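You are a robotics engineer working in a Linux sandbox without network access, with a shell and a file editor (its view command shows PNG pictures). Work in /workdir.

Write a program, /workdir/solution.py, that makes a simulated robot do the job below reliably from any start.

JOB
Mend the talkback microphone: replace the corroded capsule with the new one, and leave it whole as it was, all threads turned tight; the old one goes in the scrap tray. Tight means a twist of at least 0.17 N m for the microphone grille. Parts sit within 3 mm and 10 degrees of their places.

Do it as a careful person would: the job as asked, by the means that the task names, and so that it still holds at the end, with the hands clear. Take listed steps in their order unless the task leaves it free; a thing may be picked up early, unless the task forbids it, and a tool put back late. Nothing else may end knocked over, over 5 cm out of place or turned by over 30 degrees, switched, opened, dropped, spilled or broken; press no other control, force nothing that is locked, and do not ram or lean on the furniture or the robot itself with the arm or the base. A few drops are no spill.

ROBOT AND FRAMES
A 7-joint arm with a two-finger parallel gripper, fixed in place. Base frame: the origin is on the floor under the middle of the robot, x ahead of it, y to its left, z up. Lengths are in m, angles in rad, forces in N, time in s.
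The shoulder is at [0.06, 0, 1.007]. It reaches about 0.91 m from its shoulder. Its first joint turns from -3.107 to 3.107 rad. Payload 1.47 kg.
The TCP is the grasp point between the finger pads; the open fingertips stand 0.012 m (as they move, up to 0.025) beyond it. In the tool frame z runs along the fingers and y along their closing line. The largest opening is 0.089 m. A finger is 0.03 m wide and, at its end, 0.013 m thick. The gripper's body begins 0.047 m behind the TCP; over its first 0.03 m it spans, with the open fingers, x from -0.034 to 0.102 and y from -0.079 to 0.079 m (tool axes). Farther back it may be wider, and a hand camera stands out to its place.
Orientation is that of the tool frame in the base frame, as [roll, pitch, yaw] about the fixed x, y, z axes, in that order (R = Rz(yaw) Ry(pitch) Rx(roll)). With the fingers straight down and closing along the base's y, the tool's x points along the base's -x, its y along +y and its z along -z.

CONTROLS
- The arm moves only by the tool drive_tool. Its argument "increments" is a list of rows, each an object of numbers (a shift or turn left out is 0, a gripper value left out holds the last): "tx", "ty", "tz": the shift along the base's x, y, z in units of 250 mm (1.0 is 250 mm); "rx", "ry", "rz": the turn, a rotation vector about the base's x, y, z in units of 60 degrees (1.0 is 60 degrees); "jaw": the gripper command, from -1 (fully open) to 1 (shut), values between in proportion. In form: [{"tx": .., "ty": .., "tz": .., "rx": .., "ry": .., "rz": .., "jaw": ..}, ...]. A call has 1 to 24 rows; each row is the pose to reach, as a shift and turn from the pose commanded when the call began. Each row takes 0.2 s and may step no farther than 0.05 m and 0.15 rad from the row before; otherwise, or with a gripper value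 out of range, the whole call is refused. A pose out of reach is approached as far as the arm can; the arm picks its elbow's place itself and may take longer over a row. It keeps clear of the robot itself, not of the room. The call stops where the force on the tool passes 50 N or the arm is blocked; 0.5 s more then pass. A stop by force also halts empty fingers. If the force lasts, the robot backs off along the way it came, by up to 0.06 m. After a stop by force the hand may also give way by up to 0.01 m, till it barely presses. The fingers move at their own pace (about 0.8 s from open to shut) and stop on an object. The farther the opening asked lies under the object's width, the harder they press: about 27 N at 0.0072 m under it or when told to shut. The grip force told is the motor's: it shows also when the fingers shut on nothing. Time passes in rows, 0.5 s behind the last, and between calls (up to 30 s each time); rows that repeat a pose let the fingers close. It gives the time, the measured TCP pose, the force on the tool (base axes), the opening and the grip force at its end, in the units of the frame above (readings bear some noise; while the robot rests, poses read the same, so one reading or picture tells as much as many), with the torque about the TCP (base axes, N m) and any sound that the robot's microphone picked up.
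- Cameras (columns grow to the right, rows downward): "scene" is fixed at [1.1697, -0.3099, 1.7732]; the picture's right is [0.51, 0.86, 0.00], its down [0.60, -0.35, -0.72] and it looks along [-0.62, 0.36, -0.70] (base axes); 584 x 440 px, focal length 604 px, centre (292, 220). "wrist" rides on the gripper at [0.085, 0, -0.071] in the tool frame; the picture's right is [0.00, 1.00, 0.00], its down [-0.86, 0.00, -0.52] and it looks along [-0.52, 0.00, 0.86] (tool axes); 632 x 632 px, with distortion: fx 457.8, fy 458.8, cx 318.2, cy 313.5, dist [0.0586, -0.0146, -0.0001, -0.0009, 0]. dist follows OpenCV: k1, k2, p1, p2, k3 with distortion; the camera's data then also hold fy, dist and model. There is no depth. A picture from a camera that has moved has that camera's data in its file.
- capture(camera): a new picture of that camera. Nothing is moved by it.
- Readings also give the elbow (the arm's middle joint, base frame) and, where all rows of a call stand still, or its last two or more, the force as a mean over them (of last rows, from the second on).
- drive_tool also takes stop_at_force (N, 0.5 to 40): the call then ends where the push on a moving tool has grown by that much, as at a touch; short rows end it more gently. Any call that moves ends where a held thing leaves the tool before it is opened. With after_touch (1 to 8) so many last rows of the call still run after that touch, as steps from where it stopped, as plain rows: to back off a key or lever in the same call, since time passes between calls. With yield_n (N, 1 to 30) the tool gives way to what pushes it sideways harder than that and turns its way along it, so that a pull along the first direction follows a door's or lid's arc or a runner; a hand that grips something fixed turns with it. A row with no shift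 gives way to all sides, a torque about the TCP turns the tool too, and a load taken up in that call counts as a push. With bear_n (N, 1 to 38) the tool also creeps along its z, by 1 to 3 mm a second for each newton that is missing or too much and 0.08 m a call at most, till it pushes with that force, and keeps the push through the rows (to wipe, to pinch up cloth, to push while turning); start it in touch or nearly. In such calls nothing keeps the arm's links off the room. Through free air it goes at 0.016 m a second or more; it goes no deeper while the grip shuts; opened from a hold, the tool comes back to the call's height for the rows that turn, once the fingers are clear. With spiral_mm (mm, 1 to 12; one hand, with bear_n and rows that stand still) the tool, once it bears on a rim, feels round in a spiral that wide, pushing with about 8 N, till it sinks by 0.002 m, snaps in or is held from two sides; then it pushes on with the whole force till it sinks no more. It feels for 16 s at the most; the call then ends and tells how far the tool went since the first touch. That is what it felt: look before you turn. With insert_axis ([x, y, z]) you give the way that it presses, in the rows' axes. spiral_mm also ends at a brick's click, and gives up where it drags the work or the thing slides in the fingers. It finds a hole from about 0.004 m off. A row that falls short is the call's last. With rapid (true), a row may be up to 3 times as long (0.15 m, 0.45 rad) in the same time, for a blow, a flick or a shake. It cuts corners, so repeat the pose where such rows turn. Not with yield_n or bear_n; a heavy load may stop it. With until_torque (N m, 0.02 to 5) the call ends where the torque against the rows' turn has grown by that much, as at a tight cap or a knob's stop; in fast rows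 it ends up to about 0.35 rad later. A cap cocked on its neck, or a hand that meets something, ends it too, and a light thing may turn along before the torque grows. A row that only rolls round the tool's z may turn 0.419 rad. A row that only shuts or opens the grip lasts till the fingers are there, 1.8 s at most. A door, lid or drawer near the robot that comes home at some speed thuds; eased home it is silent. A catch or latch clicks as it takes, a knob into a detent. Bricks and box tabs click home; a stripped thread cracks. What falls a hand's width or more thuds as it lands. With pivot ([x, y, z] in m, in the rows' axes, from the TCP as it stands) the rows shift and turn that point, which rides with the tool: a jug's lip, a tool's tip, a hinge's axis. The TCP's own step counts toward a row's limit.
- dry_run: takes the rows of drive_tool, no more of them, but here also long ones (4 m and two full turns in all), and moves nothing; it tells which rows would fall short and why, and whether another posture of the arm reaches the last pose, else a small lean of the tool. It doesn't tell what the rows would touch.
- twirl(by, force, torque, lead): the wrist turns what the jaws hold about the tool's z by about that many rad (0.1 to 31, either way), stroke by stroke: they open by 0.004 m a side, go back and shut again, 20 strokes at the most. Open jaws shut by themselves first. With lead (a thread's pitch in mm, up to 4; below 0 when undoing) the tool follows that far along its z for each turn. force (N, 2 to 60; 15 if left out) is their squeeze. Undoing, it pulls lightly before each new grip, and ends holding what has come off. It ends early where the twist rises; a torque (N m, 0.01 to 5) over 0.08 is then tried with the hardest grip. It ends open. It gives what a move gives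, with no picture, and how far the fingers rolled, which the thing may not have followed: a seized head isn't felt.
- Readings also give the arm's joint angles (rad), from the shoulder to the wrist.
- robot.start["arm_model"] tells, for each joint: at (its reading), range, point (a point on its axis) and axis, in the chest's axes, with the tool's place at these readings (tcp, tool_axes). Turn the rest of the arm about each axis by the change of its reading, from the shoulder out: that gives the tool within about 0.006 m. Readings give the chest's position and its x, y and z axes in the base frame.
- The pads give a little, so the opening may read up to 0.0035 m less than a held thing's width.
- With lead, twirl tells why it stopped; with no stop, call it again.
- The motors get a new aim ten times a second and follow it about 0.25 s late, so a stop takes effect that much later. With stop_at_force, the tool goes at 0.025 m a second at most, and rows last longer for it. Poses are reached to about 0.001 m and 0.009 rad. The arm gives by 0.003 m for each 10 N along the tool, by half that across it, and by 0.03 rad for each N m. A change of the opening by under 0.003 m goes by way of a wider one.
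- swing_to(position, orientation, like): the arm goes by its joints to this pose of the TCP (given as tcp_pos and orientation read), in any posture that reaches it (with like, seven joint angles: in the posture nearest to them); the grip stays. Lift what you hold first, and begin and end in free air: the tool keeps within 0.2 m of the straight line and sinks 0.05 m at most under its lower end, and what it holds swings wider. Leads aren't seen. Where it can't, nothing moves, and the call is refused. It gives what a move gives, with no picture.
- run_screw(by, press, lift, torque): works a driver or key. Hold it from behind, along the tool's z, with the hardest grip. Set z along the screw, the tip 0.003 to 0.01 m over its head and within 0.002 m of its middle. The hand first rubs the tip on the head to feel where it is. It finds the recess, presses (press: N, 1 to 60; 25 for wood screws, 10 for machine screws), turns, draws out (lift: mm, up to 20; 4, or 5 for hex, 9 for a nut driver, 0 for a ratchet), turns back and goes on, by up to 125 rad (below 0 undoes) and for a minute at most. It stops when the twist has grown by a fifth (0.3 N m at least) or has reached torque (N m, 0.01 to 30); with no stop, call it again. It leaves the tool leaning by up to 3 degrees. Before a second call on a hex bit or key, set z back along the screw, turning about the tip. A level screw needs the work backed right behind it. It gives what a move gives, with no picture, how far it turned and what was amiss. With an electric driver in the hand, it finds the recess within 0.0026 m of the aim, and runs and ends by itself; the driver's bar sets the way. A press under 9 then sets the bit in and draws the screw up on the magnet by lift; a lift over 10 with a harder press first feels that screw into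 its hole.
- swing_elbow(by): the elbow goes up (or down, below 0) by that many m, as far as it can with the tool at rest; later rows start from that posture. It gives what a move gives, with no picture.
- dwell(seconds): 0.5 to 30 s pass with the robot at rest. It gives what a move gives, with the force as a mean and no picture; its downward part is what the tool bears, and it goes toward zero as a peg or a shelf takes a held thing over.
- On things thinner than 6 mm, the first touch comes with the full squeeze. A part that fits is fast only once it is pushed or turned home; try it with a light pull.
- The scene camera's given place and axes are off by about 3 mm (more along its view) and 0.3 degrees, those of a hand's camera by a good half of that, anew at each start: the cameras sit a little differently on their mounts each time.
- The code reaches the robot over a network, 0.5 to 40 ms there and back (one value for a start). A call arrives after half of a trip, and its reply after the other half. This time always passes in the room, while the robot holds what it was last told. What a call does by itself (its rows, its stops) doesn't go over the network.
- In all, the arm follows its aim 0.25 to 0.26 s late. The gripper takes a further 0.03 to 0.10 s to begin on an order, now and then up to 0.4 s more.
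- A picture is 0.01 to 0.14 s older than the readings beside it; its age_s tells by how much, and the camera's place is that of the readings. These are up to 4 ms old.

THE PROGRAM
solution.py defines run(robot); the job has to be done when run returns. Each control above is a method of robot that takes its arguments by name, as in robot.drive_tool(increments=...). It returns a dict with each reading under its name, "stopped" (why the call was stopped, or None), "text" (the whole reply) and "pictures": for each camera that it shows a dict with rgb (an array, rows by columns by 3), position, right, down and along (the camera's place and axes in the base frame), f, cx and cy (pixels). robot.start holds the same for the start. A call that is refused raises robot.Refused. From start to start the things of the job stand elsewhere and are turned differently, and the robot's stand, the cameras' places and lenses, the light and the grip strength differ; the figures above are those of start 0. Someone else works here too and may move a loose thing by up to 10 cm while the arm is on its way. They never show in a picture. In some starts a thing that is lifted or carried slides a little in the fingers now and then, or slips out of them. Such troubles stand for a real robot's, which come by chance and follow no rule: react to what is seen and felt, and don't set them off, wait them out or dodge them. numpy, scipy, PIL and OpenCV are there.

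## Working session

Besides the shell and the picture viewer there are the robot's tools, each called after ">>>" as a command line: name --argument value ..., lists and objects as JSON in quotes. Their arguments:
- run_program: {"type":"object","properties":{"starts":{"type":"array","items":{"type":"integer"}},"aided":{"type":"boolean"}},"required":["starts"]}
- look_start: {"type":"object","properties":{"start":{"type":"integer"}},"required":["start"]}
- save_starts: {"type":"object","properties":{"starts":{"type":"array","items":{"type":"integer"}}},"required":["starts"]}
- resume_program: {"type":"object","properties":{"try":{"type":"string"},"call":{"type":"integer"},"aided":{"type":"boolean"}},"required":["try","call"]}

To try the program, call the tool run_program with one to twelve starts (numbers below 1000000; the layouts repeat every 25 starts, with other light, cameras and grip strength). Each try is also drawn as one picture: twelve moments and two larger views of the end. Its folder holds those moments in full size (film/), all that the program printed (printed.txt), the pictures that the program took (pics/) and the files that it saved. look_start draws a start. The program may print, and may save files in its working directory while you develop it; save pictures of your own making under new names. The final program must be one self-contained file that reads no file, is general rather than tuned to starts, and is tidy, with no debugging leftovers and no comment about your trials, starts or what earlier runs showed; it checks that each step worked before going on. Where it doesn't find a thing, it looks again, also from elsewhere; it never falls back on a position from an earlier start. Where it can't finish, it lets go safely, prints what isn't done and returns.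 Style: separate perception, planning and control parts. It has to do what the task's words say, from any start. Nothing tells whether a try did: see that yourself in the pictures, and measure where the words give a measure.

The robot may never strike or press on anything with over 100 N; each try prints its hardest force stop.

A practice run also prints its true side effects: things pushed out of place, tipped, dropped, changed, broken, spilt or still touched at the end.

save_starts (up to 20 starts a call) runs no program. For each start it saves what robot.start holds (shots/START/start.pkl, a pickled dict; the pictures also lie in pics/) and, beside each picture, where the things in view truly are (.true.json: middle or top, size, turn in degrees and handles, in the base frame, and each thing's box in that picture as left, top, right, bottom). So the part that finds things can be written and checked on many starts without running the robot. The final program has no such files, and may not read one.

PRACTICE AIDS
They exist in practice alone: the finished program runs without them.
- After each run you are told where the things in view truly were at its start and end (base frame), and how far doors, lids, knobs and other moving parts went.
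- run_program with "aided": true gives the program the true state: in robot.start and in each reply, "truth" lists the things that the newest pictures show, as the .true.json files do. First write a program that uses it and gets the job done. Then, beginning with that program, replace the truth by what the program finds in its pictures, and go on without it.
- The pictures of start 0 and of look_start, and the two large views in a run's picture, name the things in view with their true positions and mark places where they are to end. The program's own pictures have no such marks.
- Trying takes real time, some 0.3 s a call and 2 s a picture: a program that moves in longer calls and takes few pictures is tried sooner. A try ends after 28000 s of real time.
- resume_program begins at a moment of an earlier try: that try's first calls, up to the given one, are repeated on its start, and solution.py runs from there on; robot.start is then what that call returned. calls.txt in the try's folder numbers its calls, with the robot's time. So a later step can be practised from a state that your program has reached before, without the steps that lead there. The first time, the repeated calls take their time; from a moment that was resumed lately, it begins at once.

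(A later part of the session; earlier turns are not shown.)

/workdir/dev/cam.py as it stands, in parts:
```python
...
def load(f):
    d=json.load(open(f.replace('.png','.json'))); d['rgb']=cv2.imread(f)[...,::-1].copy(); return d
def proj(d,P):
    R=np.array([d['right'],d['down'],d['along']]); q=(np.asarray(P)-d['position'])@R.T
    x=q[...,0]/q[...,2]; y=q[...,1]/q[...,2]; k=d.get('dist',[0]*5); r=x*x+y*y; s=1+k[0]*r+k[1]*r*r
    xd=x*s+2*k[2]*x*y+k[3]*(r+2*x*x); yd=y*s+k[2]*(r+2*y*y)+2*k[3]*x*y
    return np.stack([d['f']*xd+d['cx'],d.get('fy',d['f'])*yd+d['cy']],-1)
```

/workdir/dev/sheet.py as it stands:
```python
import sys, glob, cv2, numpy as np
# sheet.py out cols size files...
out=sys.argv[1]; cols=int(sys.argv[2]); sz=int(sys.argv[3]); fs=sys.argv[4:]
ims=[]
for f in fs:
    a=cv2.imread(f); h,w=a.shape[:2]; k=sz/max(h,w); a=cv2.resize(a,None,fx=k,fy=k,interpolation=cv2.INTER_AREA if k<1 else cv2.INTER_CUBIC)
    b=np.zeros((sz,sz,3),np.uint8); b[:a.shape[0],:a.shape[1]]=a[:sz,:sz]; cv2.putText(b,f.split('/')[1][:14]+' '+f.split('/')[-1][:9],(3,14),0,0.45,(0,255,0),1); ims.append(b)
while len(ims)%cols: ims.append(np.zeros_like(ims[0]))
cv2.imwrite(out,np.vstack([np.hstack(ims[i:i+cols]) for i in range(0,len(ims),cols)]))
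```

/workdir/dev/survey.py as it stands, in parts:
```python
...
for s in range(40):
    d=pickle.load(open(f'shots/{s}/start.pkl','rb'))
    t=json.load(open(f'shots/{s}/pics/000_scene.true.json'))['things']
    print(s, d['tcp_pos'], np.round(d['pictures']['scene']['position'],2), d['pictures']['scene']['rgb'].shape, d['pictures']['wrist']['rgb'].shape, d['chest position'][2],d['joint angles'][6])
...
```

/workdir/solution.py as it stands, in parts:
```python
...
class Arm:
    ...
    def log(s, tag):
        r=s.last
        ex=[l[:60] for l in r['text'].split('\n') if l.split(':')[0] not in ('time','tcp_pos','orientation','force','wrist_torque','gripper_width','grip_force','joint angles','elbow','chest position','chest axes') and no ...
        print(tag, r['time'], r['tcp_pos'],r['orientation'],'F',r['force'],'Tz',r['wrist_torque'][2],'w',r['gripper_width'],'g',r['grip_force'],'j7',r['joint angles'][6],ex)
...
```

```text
pulled 68.0 [0.2335, 0.5173, 0.9198] [3.14, 0.0, -2.199] F [-0.1, 0.5, -1.2] Tz -0.01 w 0.0264 g 27.9 j7 -2.899 ['heard: pop']
old down 78.1 [0.3525, 0.3931, 0.8062] [3.141, 0.002, -1.911] F [-0.1, 0.8, 0.6] Tz -0.01 w 0.0264 g 27.5 j7 2.349 ['stopped in row 7: the force on the tool changed by as much a']
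   TRUTH [('talkback ', [0.234, 0.518, 0.812], -26.0, 0), ('new capsu', [0.235, 0.52, 0.899], -26.0, 0), ('microphon', [0.322, 0.627, 0.79], -86.0, 0)]
aim 106.4 [0.234, 0.5177, 0.909] [3.136, 0.0, -2.321] F [-0.1, 0.7, 0.1] Tz 0.01 w 0.0268 g 27.9 j7 -2.829 []
push 108.7 [0.2343, 0.5177, 0.8996] [3.138, 0.001, -2.319] F [-1.2, -1.1, 1.0] Tz 0.01 w 0.0268 g 27.7 j7 -2.831 ['heard: snap', 'stopped in row 9: the force on the tool changed by as much a']
   TRUTH [('talkback ', [0.234, 0.518, 0.812], -26.0, 0), ('new capsu', [0.234, 0.518, 0.878], -26.0, 0), ('microphon', [0.322, 0.627, 0.79], -86.0, 0), ('corroded ', [0.353, 0.394, 0.784], -10.0, 0)]
   TRUTH [('talkback ', [0.234, 0.518, 0.812], -26.0, 0), ('new capsu', [0.234, 0.518, 0.878], -26.0, 0), ('microphon', [0.233, 0.518, 0.951], 85.0, 0), ('corroded ', [0.353, 0.394, 0.784], -10.0, 0)]
seat 130.1 [0.2349, 0.5184, 0.9026] [3.14, -0.002, -2.396] F [0.7, -0.1, -0.5] Tz 0.01 w 0.0484 g 27.2 j7 -2.726 ['stopped in row 12: the force on the tool changed by as much ']
   TRUTH [('talkback ', [0.234, 0.518, 0.812], -26.0, 0), ('new capsu', [0.234, 0.518, 0.878], -26.0, 0), ('microphon', [0.235, 0.519, 0.893], 86.0, 1)]
stroke 177.4 [0.2347, 0.518, 0.8992] [3.14, 0.0, 0.276] F [0.1, -1.1, -0.4] Tz -0.16 w 0.0484 g 25.9 j7 0.709 ['stopped in row 9: the torque grew by the amount asked; the c']
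T -0.07 T 0.18 T 0.262    TRUTH [('talkback ', [0.234, 0.518, 0.812], -26.0, 0), ('new capsu', [0.234, 0.518, 0.878], -26.0, 0), ('microphon', [0.234, 0.518, 0.884], 165.0, 0)]

start 11: the program ran to its end; ended at 195 s after 131 calls; force stops 0; side effects: none; picture: runs/013_start11/film.png
truly, at the start (base frame, m): talkback microphone middle [0.583, 0.154, 0.812], turned -85.0 degrees; new capsule middle [0.618, 0.28, 0.786], turned -62.0 degrees; microphone grille middle [0.583, 0.154, 0.884], turned -85.0 degrees; talk scrap top [0.508, -0.026, 0.764], turned -92.0 degrees
truly, at the end (base frame, m): talkback microphone middle [0.583, 0.154, 0.812], turned -85.0 degrees; microphone grille middle [0.583, 0.154, 0.884], turned 39.0 degrees; corroded capsule middle [0.508, -0.026, 0.784], turned -67.0 degrees; talk scrap top [0.509, -0.026, 0.764], turned -92.0 degrees; white capsule block middle [0.618, 0.28, 0.767], turned -82.0 degrees; scrap tray middle [0.509, -0.026, 0.773], turned -92.0 degrees; duster middle [0.812, 0.042, 0.76]; battery tester middle [0.85, 0.24, 0.775], turned 0.0 degrees
truly, parts that move: tester key slides from 0 (shut) to 2 (open) mm: -0 at the start, -0 to -0 on the way, -0 at the end; spring contact slides from 0 (shut) to 3 (open) mm: -0 at the start, -0 to -0 on the way, -0 at the end; charger switch turns from -12 (shut) to 12 (open) degrees: -12 at the start, -12 to -12 on the way, -12 at the end
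3.14, -0.002, 2.845] F [0.1, 0.7, -1.6] Tz 0.0 w 0.0488 g 27.1 j7 -2.651 []
grille down 54.7 [0.696, 0.1336, 0.8021] [3.14, 0.003, -0.183] F [-0.4, 0.2, 1.7] Tz 0.04 w 0.0485 g 27.0 j7 0.094 ['stopped in row 7: the force on the tool changed by as much a']
pulled 67.2 [0.583, 0.1539, 0.9201] [-3.138, 0.0, 3.12] F [0.5, -0.6, -0.2] Tz 0.0 w 0.0265 g 28.2 j7 -2.873 ['heard: pop']
old down 76.5 [0.5073, -0.0262, 0.8071] [-3.14, -0.002, -2.904] F [-0.4, 0.5, 0.7] Tz 0.01 w 0.0265 g 27.5 j7 2.506 ['stopped in row 6: the force on the tool changed by as much a']
   TRUTH [('talkback ', [0.583, 0.154, 0.812], -85.0, 0), ('new capsu', [0.584, 0.155, 0.898], -77.0, 0), ('microphon', [0.696, 0.134, 0.791], -146.0, 1)]
aim 109.1 [0.5832, 0.1538, 0.9097] [-3.14, 0.0, 2.784] F [-0.2, 0.7, -0.6] Tz 0.01 w 0.0264 g 28.0 j7 -1.833 []
push 111.2 [0.5833, 0.1538, 0.9061] [3.138, 0.006, 2.782] F [0.3, -0.4, 1.3] Tz -0.03 w 0.0264 g 28.1 j7 -1.829 ['stopped in row 8: the force on the tool changed by as much a']
spiral 128.4 [0.584, 0.1534, 0.9035] [3.129, 0.004, 2.77] F [-0.7, 3.0, 5.9] Tz -0.07 w 0.0264 g 27.9 j7 -1.824 ['mean force: [-0.34, 0.15, 7.59]', 'the tool went since the first touch: [0.0002, -0.0005, -0.00']
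, 1.756, -1.103, 1.482, -1.824]
elbow: [0.2807, -0.1502, 1.1414]
joints allow a turn about the tool's z of: [5.411, -1.222]
the tool went since the first touch: [0.0002, -0.0005, -0.0026]
chest position: [-0.0001, -0.0001, 1.007]
chest axes: [[1.0, 0.0, 0.0001], [0.0, 1.0, 0.0], [-0.0001, 0.0, 1.0]]
   TRUTH [('talkback ', [0.583, 0.154, 0.812], -85.0, 0), ('new capsu', [0.583, 0.154, 0.879], -84.0, 0), ('microphon', [0.696, 0.134, 0.791], -146.0, 1)]
   TRUTH [('talkback ', [0.583, 0.154, 0.812], -85.0, 0), ('new capsu', [0.583, 0.154, 0.879], -84.0, 0), ('microphon', [0.585, 0.153, 0.95], 32.0, 0)]
seat 150.0 [0.5827, 0.1542, 0.8965] [3.142, 0.007, 2.936] F [-0.1, 0.0, 0.1] Tz -0.03 w 0.0483 g 26.8 j7 -2.004 ['stopped in row 13: the force on the tool changed by as much ']
   TRUTH [('talkback ', [0.583, 0.154, 0.812], -85.0, 0), ('new capsu', [0.583, 0.154, 0.879], -84.0, 0), ('microphon', [0.583, 0.154, 0.887], 32.0, 0)]
stroke 183.4 [0.5831, 0.1543, 0.8931] [3.14, 0.002, -0.689] F [0.1, 0.6, -0.7] Tz -0.18 w 0.05 g 27.5 j7 1.34 ['stopped in row 9: the torque grew by the amount asked; the c']
T -0.185 T 0.225    TRUTH [('talkback ', [0.583, 0.154, 0.812], -85.0, 0), ('new capsu', [0.583, 0.154, 0.879], -84.0, 0), ('microphon', [0.583, 0.154, 0.884], 39.0, 0)]

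start 13: the program ran to its end; ended at 215 s after 156 calls; force stops 0; side effects: none; picture: runs/013_start13/film.png
truly, at the start (base frame, m): talkback microphone middle [0.567, 0.257, 0.812], turned -78.0 degrees; new capsule middle [0.589, 0.379, 0.786], turned -66.0 degrees; microphone grille middle [0.567, 0.257, 0.884], turned -78.0 degrees; talk scrap top [0.543, 0.079, 0.764], turned -87.0 degrees; scrap tray middle [0.543, 0.079, 0.773], turned -87.0 degrees
truly, at the end (base frame, m): talkback microphone middle [0.565, 0.256, 0.812], turned -108.0 degrees; microphone grille middle [0.565, 0.256, 0.884], turned 90.0 degrees; corroded capsule middle [0.542, 0.078, 0.784], turned -52.0 degrees; talk scrap top [0.543, 0.079, 0.764], turned -87.0 degrees; white capsule block middle [0.589, 0.379, 0.767], turned -86.0 degrees; scrap tray middle [0.543, 0.079, 0.773], turned -87.0 degrees; tester key middle [0.888, 0.315, 0.782], slid to -0.0 (shut 0.0, open 0.002); duster middle [0.862, 0.142, 0.76]; battery tester middle [0.9, 0.34, 0.775], turned 0.0 degrees
truly, parts that move: tester key slides from 0 (shut) to 2 (open) mm: -0 at the start, -0 to -0 on the way, -0 at the end; spring contact slides from 0 (shut) to 3 (open) mm: -0 at the start, -0 to -0 on the way, -0 at the end; charger switch turns from -12 (shut) to 12 (open) degrees: -12 at the start, -12 to -12 on the way, -12 at the end; desk lamp switch slides from 0 (shut) to 2 (open) mm: -0 at the start, -0 to -0 on the way, -0 at the end
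undone 45.9 [0.5666, 0.2572, 0.8974] [3.137, 0.0, 3.03] F [1.6, -1.7, 1.7] Tz 0.03 w 0.0486 g 27.9 j7 -2.704 []
pull 47.0 [0.566, 0.2579, 0.9085] [3.138, -0.002, 3.03] F [0.4, -0.5, -0.5] Tz 0.0 w 0.0486 g 27.2 j7 -2.697 []
grille down 54.7 [0.6809, 0.2668, 0.8006] [3.138, 0.004, 0.105] F [-1.1, -0.1, -0.3] Tz -0.02 w 0.0486 g 27.1 j7 -0.005 ['stopped in row 8: the force on the tool changed by as much a']
pulled 68.3 [0.5677, 0.258, 0.9213] [-3.14, 0.002, -2.974] F [-0.2, 0.3, 0.0] Tz -0.03 w 0.0265 g 27.4 j7 -2.927 ['heard: pop']
old down 77.1 [0.5427, 0.0776, 0.8102] [3.138, -0.003, -2.681] F [-0.7, 0.7, 1.0] Tz 0.0 w 0.0265 g 27.6 j7 2.229 ['stopped in row 5: the force on the tool changed by as much a']
   TRUTH [('talkback ', [0.567, 0.257, 0.812], -78.0, 0), ('new capsu', [0.567, 0.259, 0.895], -77.0, 0), ('microphon', [0.681, 0.267, 0.79], -131.0, 0)]
aim 103.9 [0.5678, 0.2569, 0.9107] [3.138, -0.002, -3.079] F [-0.2, -0.2, -0.3] Tz 0.02 w 0.0267 g 28.2 j7 -2.882 []
push 106.6 [0.5678, 0.2572, 0.9011] [3.138, -0.002, -3.081] F [0.5, 0.3, 0.5] Tz 0.0 w 0.0267 g 27.9 j7 -2.882 ['heard: snap', 'stopped in row 10: the force on the tool changed by as much ']
   TRUTH [('talkback ', [0.567, 0.257, 0.812], -78.0, 0), ('new capsu', [0.567, 0.257, 0.878], -77.0, 0), ('microphon', [0.681, 0.267, 0.79], -131.0, 0)]
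   TRUTH [('talkback ', [0.567, 0.257, 0.812], -78.0, 0), ('new capsu', [0.567, 0.257, 0.878], -77.0, 0), ('microphon', [0.565, 0.258, 0.949], 42.0, 0), ('corroded ', [0.542, 0.078, 0.784], -52.0, 0)]
seat 126.4 [0.5691, 0.2554, 0.905] [3.14, 0.0, 3.117] F [0.6, -0.2, 1.1] Tz 0.01 w 0.0484 g 27.6 j7 -2.793 ['heard: pop', 'stopped in row 12: the force on the tool changed by as much ']
   TRUTH [('talkback ', [0.567, 0.257, 0.812], -78.0, 0), ('new capsu', [0.567, 0.257, 0.877], -77.0, 0), ('microphon', [0.569, 0.255, 0.895], 42.0, 0)]
T -0.023 T 0.005 T 0.108 T 0.12 T 0.11 T 0.252    TRUTH [('talkback ', [0.565, 0.256, 0.812], -108.0, 0), ('new capsu', [0.565, 0.256, 0.877], -109.0, 0), ('microphon', [0.565, 0.256, 0.884], 90.0, 0), ('corroded ', [0.542, 0.078, 0.784], -52.0, 0)]
```

```bash
cd /workdir; cp solution.py dev/aided_v1.py
python3 dev/sheet.py dev/s.png 3 520 $(ls runs/013_start0/pics/*.png | tail -2) $(ls runs/013_start6/pics/*wrist.png | sed -n 8p); python3 - <<'E'
import pickle
for r in pickle.load(open('/workdir/runs/013_start0/log.pkl','rb'))[-1:]:
    for t in r['truth']: print({k:v for k,v in t.items() if k in('name','centre','size','foot_top_z')})
E
```

```text
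{'name': 'talkback microphone', 'centre': [0.57, 0.253, 0.812], 'size': [0.124, 0.124, 0.105], 'foot_top_z': [0.76, 0.865]}
{'name': 'new capsule', 'centre': [0.547, 0.399, 0.786], 'size': [0.027, 0.027, 0.041], 'foot_top_z': [0.766, 0.807]}
{'name': 'microphone grille', 'centre': [0.621, 0.378, 0.785], 'size': [0.05, 0.05, 0.06], 'foot_top_z': [0.757, 0.813]}
{'name': 'corroded capsule', 'centre': [0.57, 0.253, 0.878], 'size': [0.027, 0.027, 0.041], 'foot_top_z': [0.857, 0.898]}
{'name': 'talk scrap', 'size': [0.084, 0.094]}
{'name': 'tester key', 'centre': [0.838, 0.315, 0.782]}
{'name': 'duster', 'centre': [0.812, 0.142, 0.76]}
{'name': 'battery tester', 'centre': [0.85, 0.34, 0.775], 'size': [0.08, 0.11, 0.031], 'foot_top_z': [0.76, 0.791]}
{'name': 'scrap tray', 'centre': [0.53, 0.109, 0.773], 'size': [0.09, 0.1, 0.026], 'foot_top_z': [0.76, 0.786]}
{'name': 'white capsule block', 'centre': [0.547, 0.399, 0.767], 'size': [0.056, 0.056, 0.014], 'foot_top_z': [0.76, 0.774]}
{'name': 'desk lamp', 'centre': [0.971, 0.15, 0.988], 'size': [0.17, 0.374, 0.456], 'foot_top_z': [0.76, 1.216]}
{'name': 'charger switch', 'centre': [0.828, 0.528, 0.789]}
{'name': 'dead cell tub', 'centre': [1.03, 0.3, 0.795], 'size': [0.11, 0.11, 0.07], 'foot_top_z': [0.76, 0.83]}
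{'name': 'battery charger', 'centre': [0.88, 0.58, 0.778], 'size': [0.14, 0.14, 0.037], 'foot_top_z': [0.76, 0.797]}
```

View /workdir/dev/s.png

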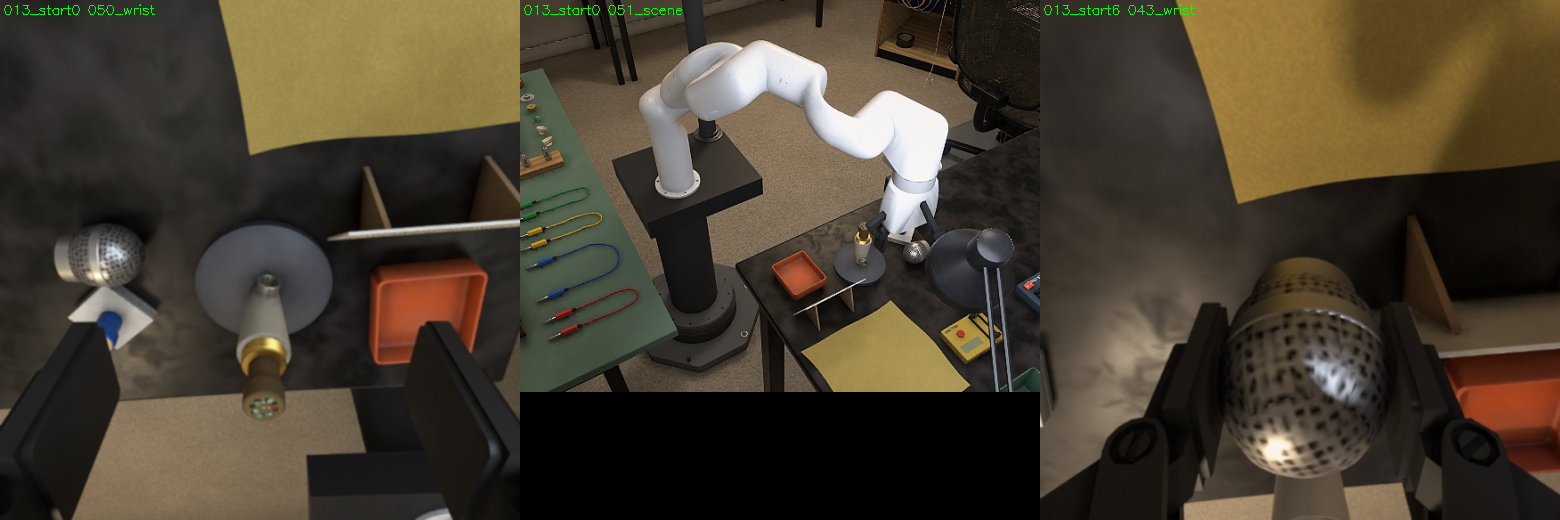

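```bash
cd /workdir
cat > dev/data.py <<'E'
import glob, pickle, json, numpy as np, cv2
def load(f):
    d=json.load(open(f.replace('.png','.json'))); d['rgb']=cv2.imread(f)[...,::-1].copy(); d['file']=f; return d
def run(d, labels=None):
    fs=sorted(glob.glob(d+'/pics/*.png'))[2:]; log=pickle.load(open(d+'/log.pkl','rb')); out=[]
    for f,r in zip(fs,log):
        if labels is None or r['label'] in labels:
            r=dict(r); r['pic']=load(f); r['T']={t['name']:t for t in r.get('truth') or []}; out.append(r)
    return out
def runs(pat, labels=None):
    for d in sorted(glob.glob('runs/'+pat)):
        yield d.split('/')[-1], run(d,labels)
def shots(n=40):
    for s in range(n):
        d=pickle.load(open(f'shots/{s}/start.pkl','rb'))
        T={t['name']:t for t in json.load(open(f'shots/{s}/pics/000_scene.true.json'))['things']}
        yield s,d,T
def tile(ims,cols,out='dev/s.png'):
    ims=list(ims); h=max(i.shape[0] for i in ims); w=max(i.shape[1] for i in ims); o=[]
    for i in ims:
        if i.ndim==2: i=np.dstack([i]*3)
        b=np.zeros((h,w,3),np.uint8); b[:i.shape[0],:i.shape[1]]=i; o.append(b)
    while len(o)%cols: o.append(np.zeros_like(o[0]))
    cv2.imwrite(out,np.vstack([np.hstack(o[i:i+cols]) for i in range(0,len(o),cols)])[...,::-1])
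E
cat > dev/col.py <<'E'
import sys; sys.path.insert(0,'dev')
from data import *; from cam import proj
def px(p,P):
    u=proj(p,np.array(P,float)); x,y=int(round(u[0])),int(round(u[1])); h,w=p['rgb'].shape[:2]
    return p['rgb'][y,x].tolist() if 0<=x<w and 0<=y<h else None
for n,L in runs('013*',['over']):
    r=L[0]; p=r['pic']; T=r['T']; m=np.array(T['talkback microphone']['centre'])*[1,1,0]; c=np.array(T['new capsule']['centre'])*[1,1,0]; t=np.array(T['talk scrap']['top'])
    v=np.array(p['position'])*[1,1,0]-m; v/=np.linalg.norm(v); Z=np.array([0,0,1])
    w=np.array(p['position'])*[1,1,0]-c; w/=np.linalg.norm(w); s=np.cross(w,Z)
    print(n[9:],'body',px(p,m+0.015*v+0.80*Z),'base',px(p,m+0.045*v+0.771*Z),'desk',px(p,m+0.085*v+0.76*Z),'floor',px(p,m+0.3*v+0.76*Z),'tray',px(p,t),'top',px(p,c+0.807*Z),'blue',px(p,c+0.0135*(w*.8+s*.6)+0.797*Z),'blk',px(p,c+0.02*s+0.774*Z))
ims=[cv2.resize(L[0]['pic']['rgb'],(400,400),interpolation=cv2.INTER_AREA) for n,L in runs('013*',['over'])]
tile(ims,4)
E
python3 dev/col.py | sed 's/, /,/g'
```

```text
0 body [93,80,61] base [81,80,80] desk [43,42,40] floor None tray [177,92,68] top [216,180,87] blue [41,56,81] blk [143,139,132]
1 body [93,80,61] base [77,74,69] desk [41,37,34] floor None tray [156,71,42] top [209,172,77] blue [38,58,89] blk [152,143,130]
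10 body [123,106,81] base [96,94,97] desk [59,56,55] floor None tray [192,94,67] top [255,238,131] blue [162,166,173] blk [190,186,181]
11 body [109,95,72] base [77,74,71] desk [35,32,29] floor None tray [150,61,25] top [202,176,97] blue [38,57,91] blk [165,157,145]
13 body [126,103,76] base [91,80,71] desk [56,47,39] floor None tray [170,66,29] top [255,213,95] blue [62,72,105] blk [198,178,156]
2 body [106,94,76] base [98,101,108] desk [51,51,55] floor None tray [200,107,85] top [255,240,144] blue [138,142,148] blk [191,195,202]
3 body [103,93,69] base [81,80,72] desk [35,33,28] floor None tray [150,65,31] top [205,175,84] blue [141,141,131] blk [168,165,149]
5 body [116,98,70] base [83,77,67] desk [45,40,35] floor None tray [156,64,28] top [155,124,62] blue [57,72,101] blk [177,163,139]
6 body [108,91,67] base [86,79,70] desk [41,35,31] floor None tray [172,71,35] top [211,165,78] blue [67,77,101] blk [186,171,151]
7 body [108,93,71] base [97,95,92] desk [58,56,55] floor None tray [207,104,72] top [254,213,105] blue [69,69,96] blk [171,165,151]
8 body [108,97,75] base [83,81,72] desk [46,42,39] floor None tray [160,70,37] top [199,160,69] blue [62,82,118] blk [181,171,147]
9 body [108,90,64] base [82,76,64] desk [41,36,31] floor None tray [154,70,45] top [206,165,77] blue [167,154,134] blk [202,188,162]
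```

View /workdir/dev/s.png

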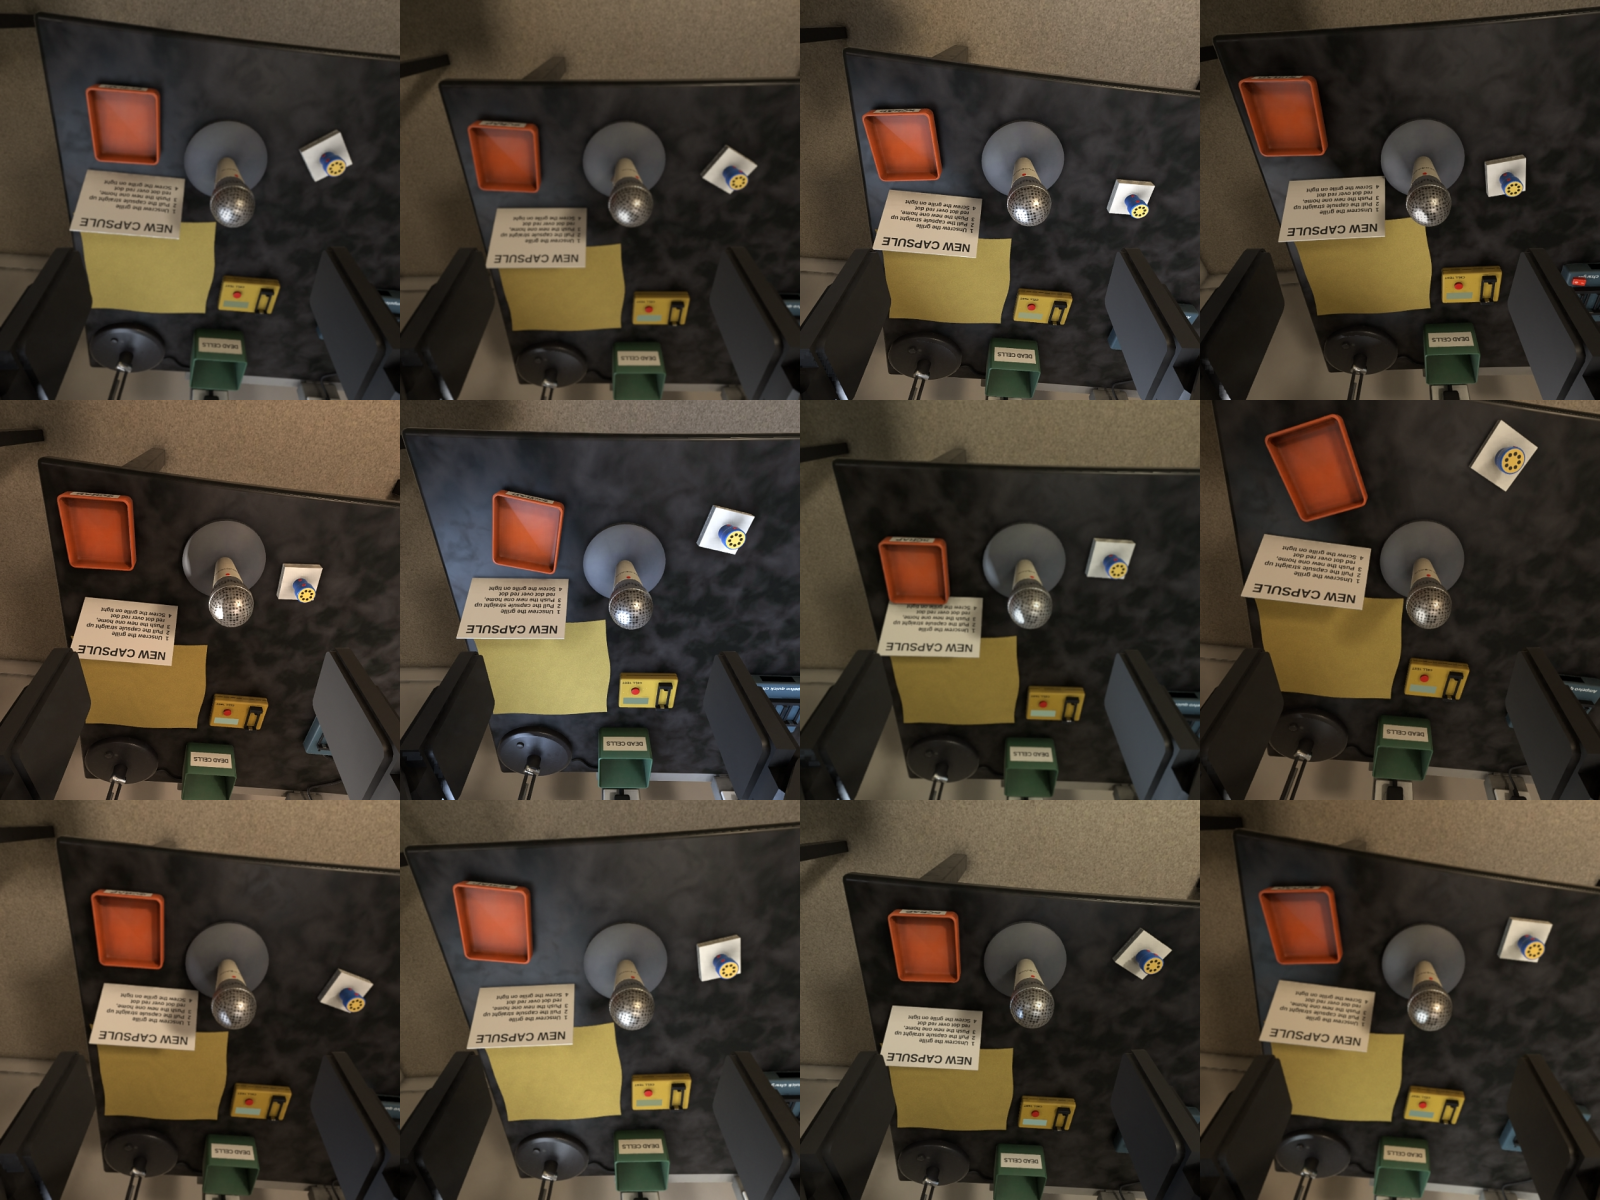

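```bash
cd /workdir && ls -la . dev runs | head -100
```

```text
.:
total 40
drwxr-xr-x  7 agent agent 4096 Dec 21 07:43 .
drwxr-xr-x 22 root  root  4096 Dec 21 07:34 ..
drwxr-xr-x  2 agent agent 4096 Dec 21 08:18 dev
drwxr-xr-x  2 agent agent 4096 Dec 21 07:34 pics
drwxr-xr-x 24 agent agent 4096 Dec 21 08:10 runs
drwxr-xr-x 42 agent agent 4096 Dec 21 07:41 shots
-rw-r--r--  1 agent agent 9073 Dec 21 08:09 solution.py
drwxr-xr-x  3 agent agent 4096 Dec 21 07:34 start0

dev:
total 18788
drwxr-xr-x 2 agent agent    4096 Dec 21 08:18 .
drwxr-xr-x 7 agent agent    4096 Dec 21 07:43 ..
-rw-r--r-- 1 agent agent    9073 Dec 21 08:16 aided_v1.py
-rw-r--r-- 1 agent agent    3043 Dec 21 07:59 base.py
-rw-r--r-- 1 agent agent     490 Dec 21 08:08 cam.py
-rw-r--r-- 1 agent agent     986 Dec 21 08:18 col.py
-rw-r--r-- 1 agent agent    1239 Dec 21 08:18 data.py
-rw-r--r-- 1 agent agent 2482424 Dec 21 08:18 s.png
-rw-r--r-- 1 agent agent 3773706 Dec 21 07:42 scene0.png
-rw-r--r-- 1 agent agent 3587506 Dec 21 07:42 scene1.png
-rw-r--r-- 1 agent agent 3757243 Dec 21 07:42 scene2.png
-rw-r--r-- 1 agent agent     626 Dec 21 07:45 sheet.py
-rw-r--r-- 1 agent agent     984 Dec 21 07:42 survey.py
-rw-r--r-- 1 agent agent 5576176 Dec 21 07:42 wrists.png

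runs:
total 96
drwxr-xr-x 24 agent agent 4096 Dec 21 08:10 .
drwxr-xr-x  7 agent agent 4096 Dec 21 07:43 ..
drwxr-xr-x  3 agent agent 4096 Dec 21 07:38 002_start1
drwxr-xr-x  4 agent agent 4096 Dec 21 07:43 004_start1
drwxr-xr-x  4 agent agent 4096 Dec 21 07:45 005_start1
drwxr-xr-x  4 agent agent 4096 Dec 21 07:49 006_start1
drwxr-xr-x  4 agent agent 4096 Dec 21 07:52 007_start1
drwxr-xr-x  4 agent agent 4096 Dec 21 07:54 008_start1
drwxr-xr-x  4 agent agent 4096 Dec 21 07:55 009_start1
drwxr-xr-x  4 agent agent 4096 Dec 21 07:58 010_start1
drwxr-xr-x  4 agent agent 4096 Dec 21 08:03 011_start1
drwxr-xr-x  4 agent agent 4096 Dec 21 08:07 012_start18
drwxr-xr-x  4 agent agent 4096 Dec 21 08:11 013_start0
drwxr-xr-x  4 agent agent 4096 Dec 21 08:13 013_start1
drwxr-xr-x  4 agent agent 4096 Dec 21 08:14 013_start10
drwxr-xr-x  4 agent agent 4096 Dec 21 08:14 013_start11
drwxr-xr-x  4 agent agent 4096 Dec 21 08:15 013_start13
drwxr-xr-x  4 agent agent 4096 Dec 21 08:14 013_start2
drwxr-xr-x  4 agent agent 4096 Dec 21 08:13 013_start3
drwxr-xr-x  4 agent agent 4096 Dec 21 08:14 013_start5
drwxr-xr-x  4 agent agent 4096 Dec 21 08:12 013_start6
drwxr-xr-x  4 agent agent 4096 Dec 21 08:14 013_start7
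drwxr-xr-x  4 agent agent 4096 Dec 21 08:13 013_start8
drwxr-xr-x  4 agent agent 4096 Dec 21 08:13 013_start9
```

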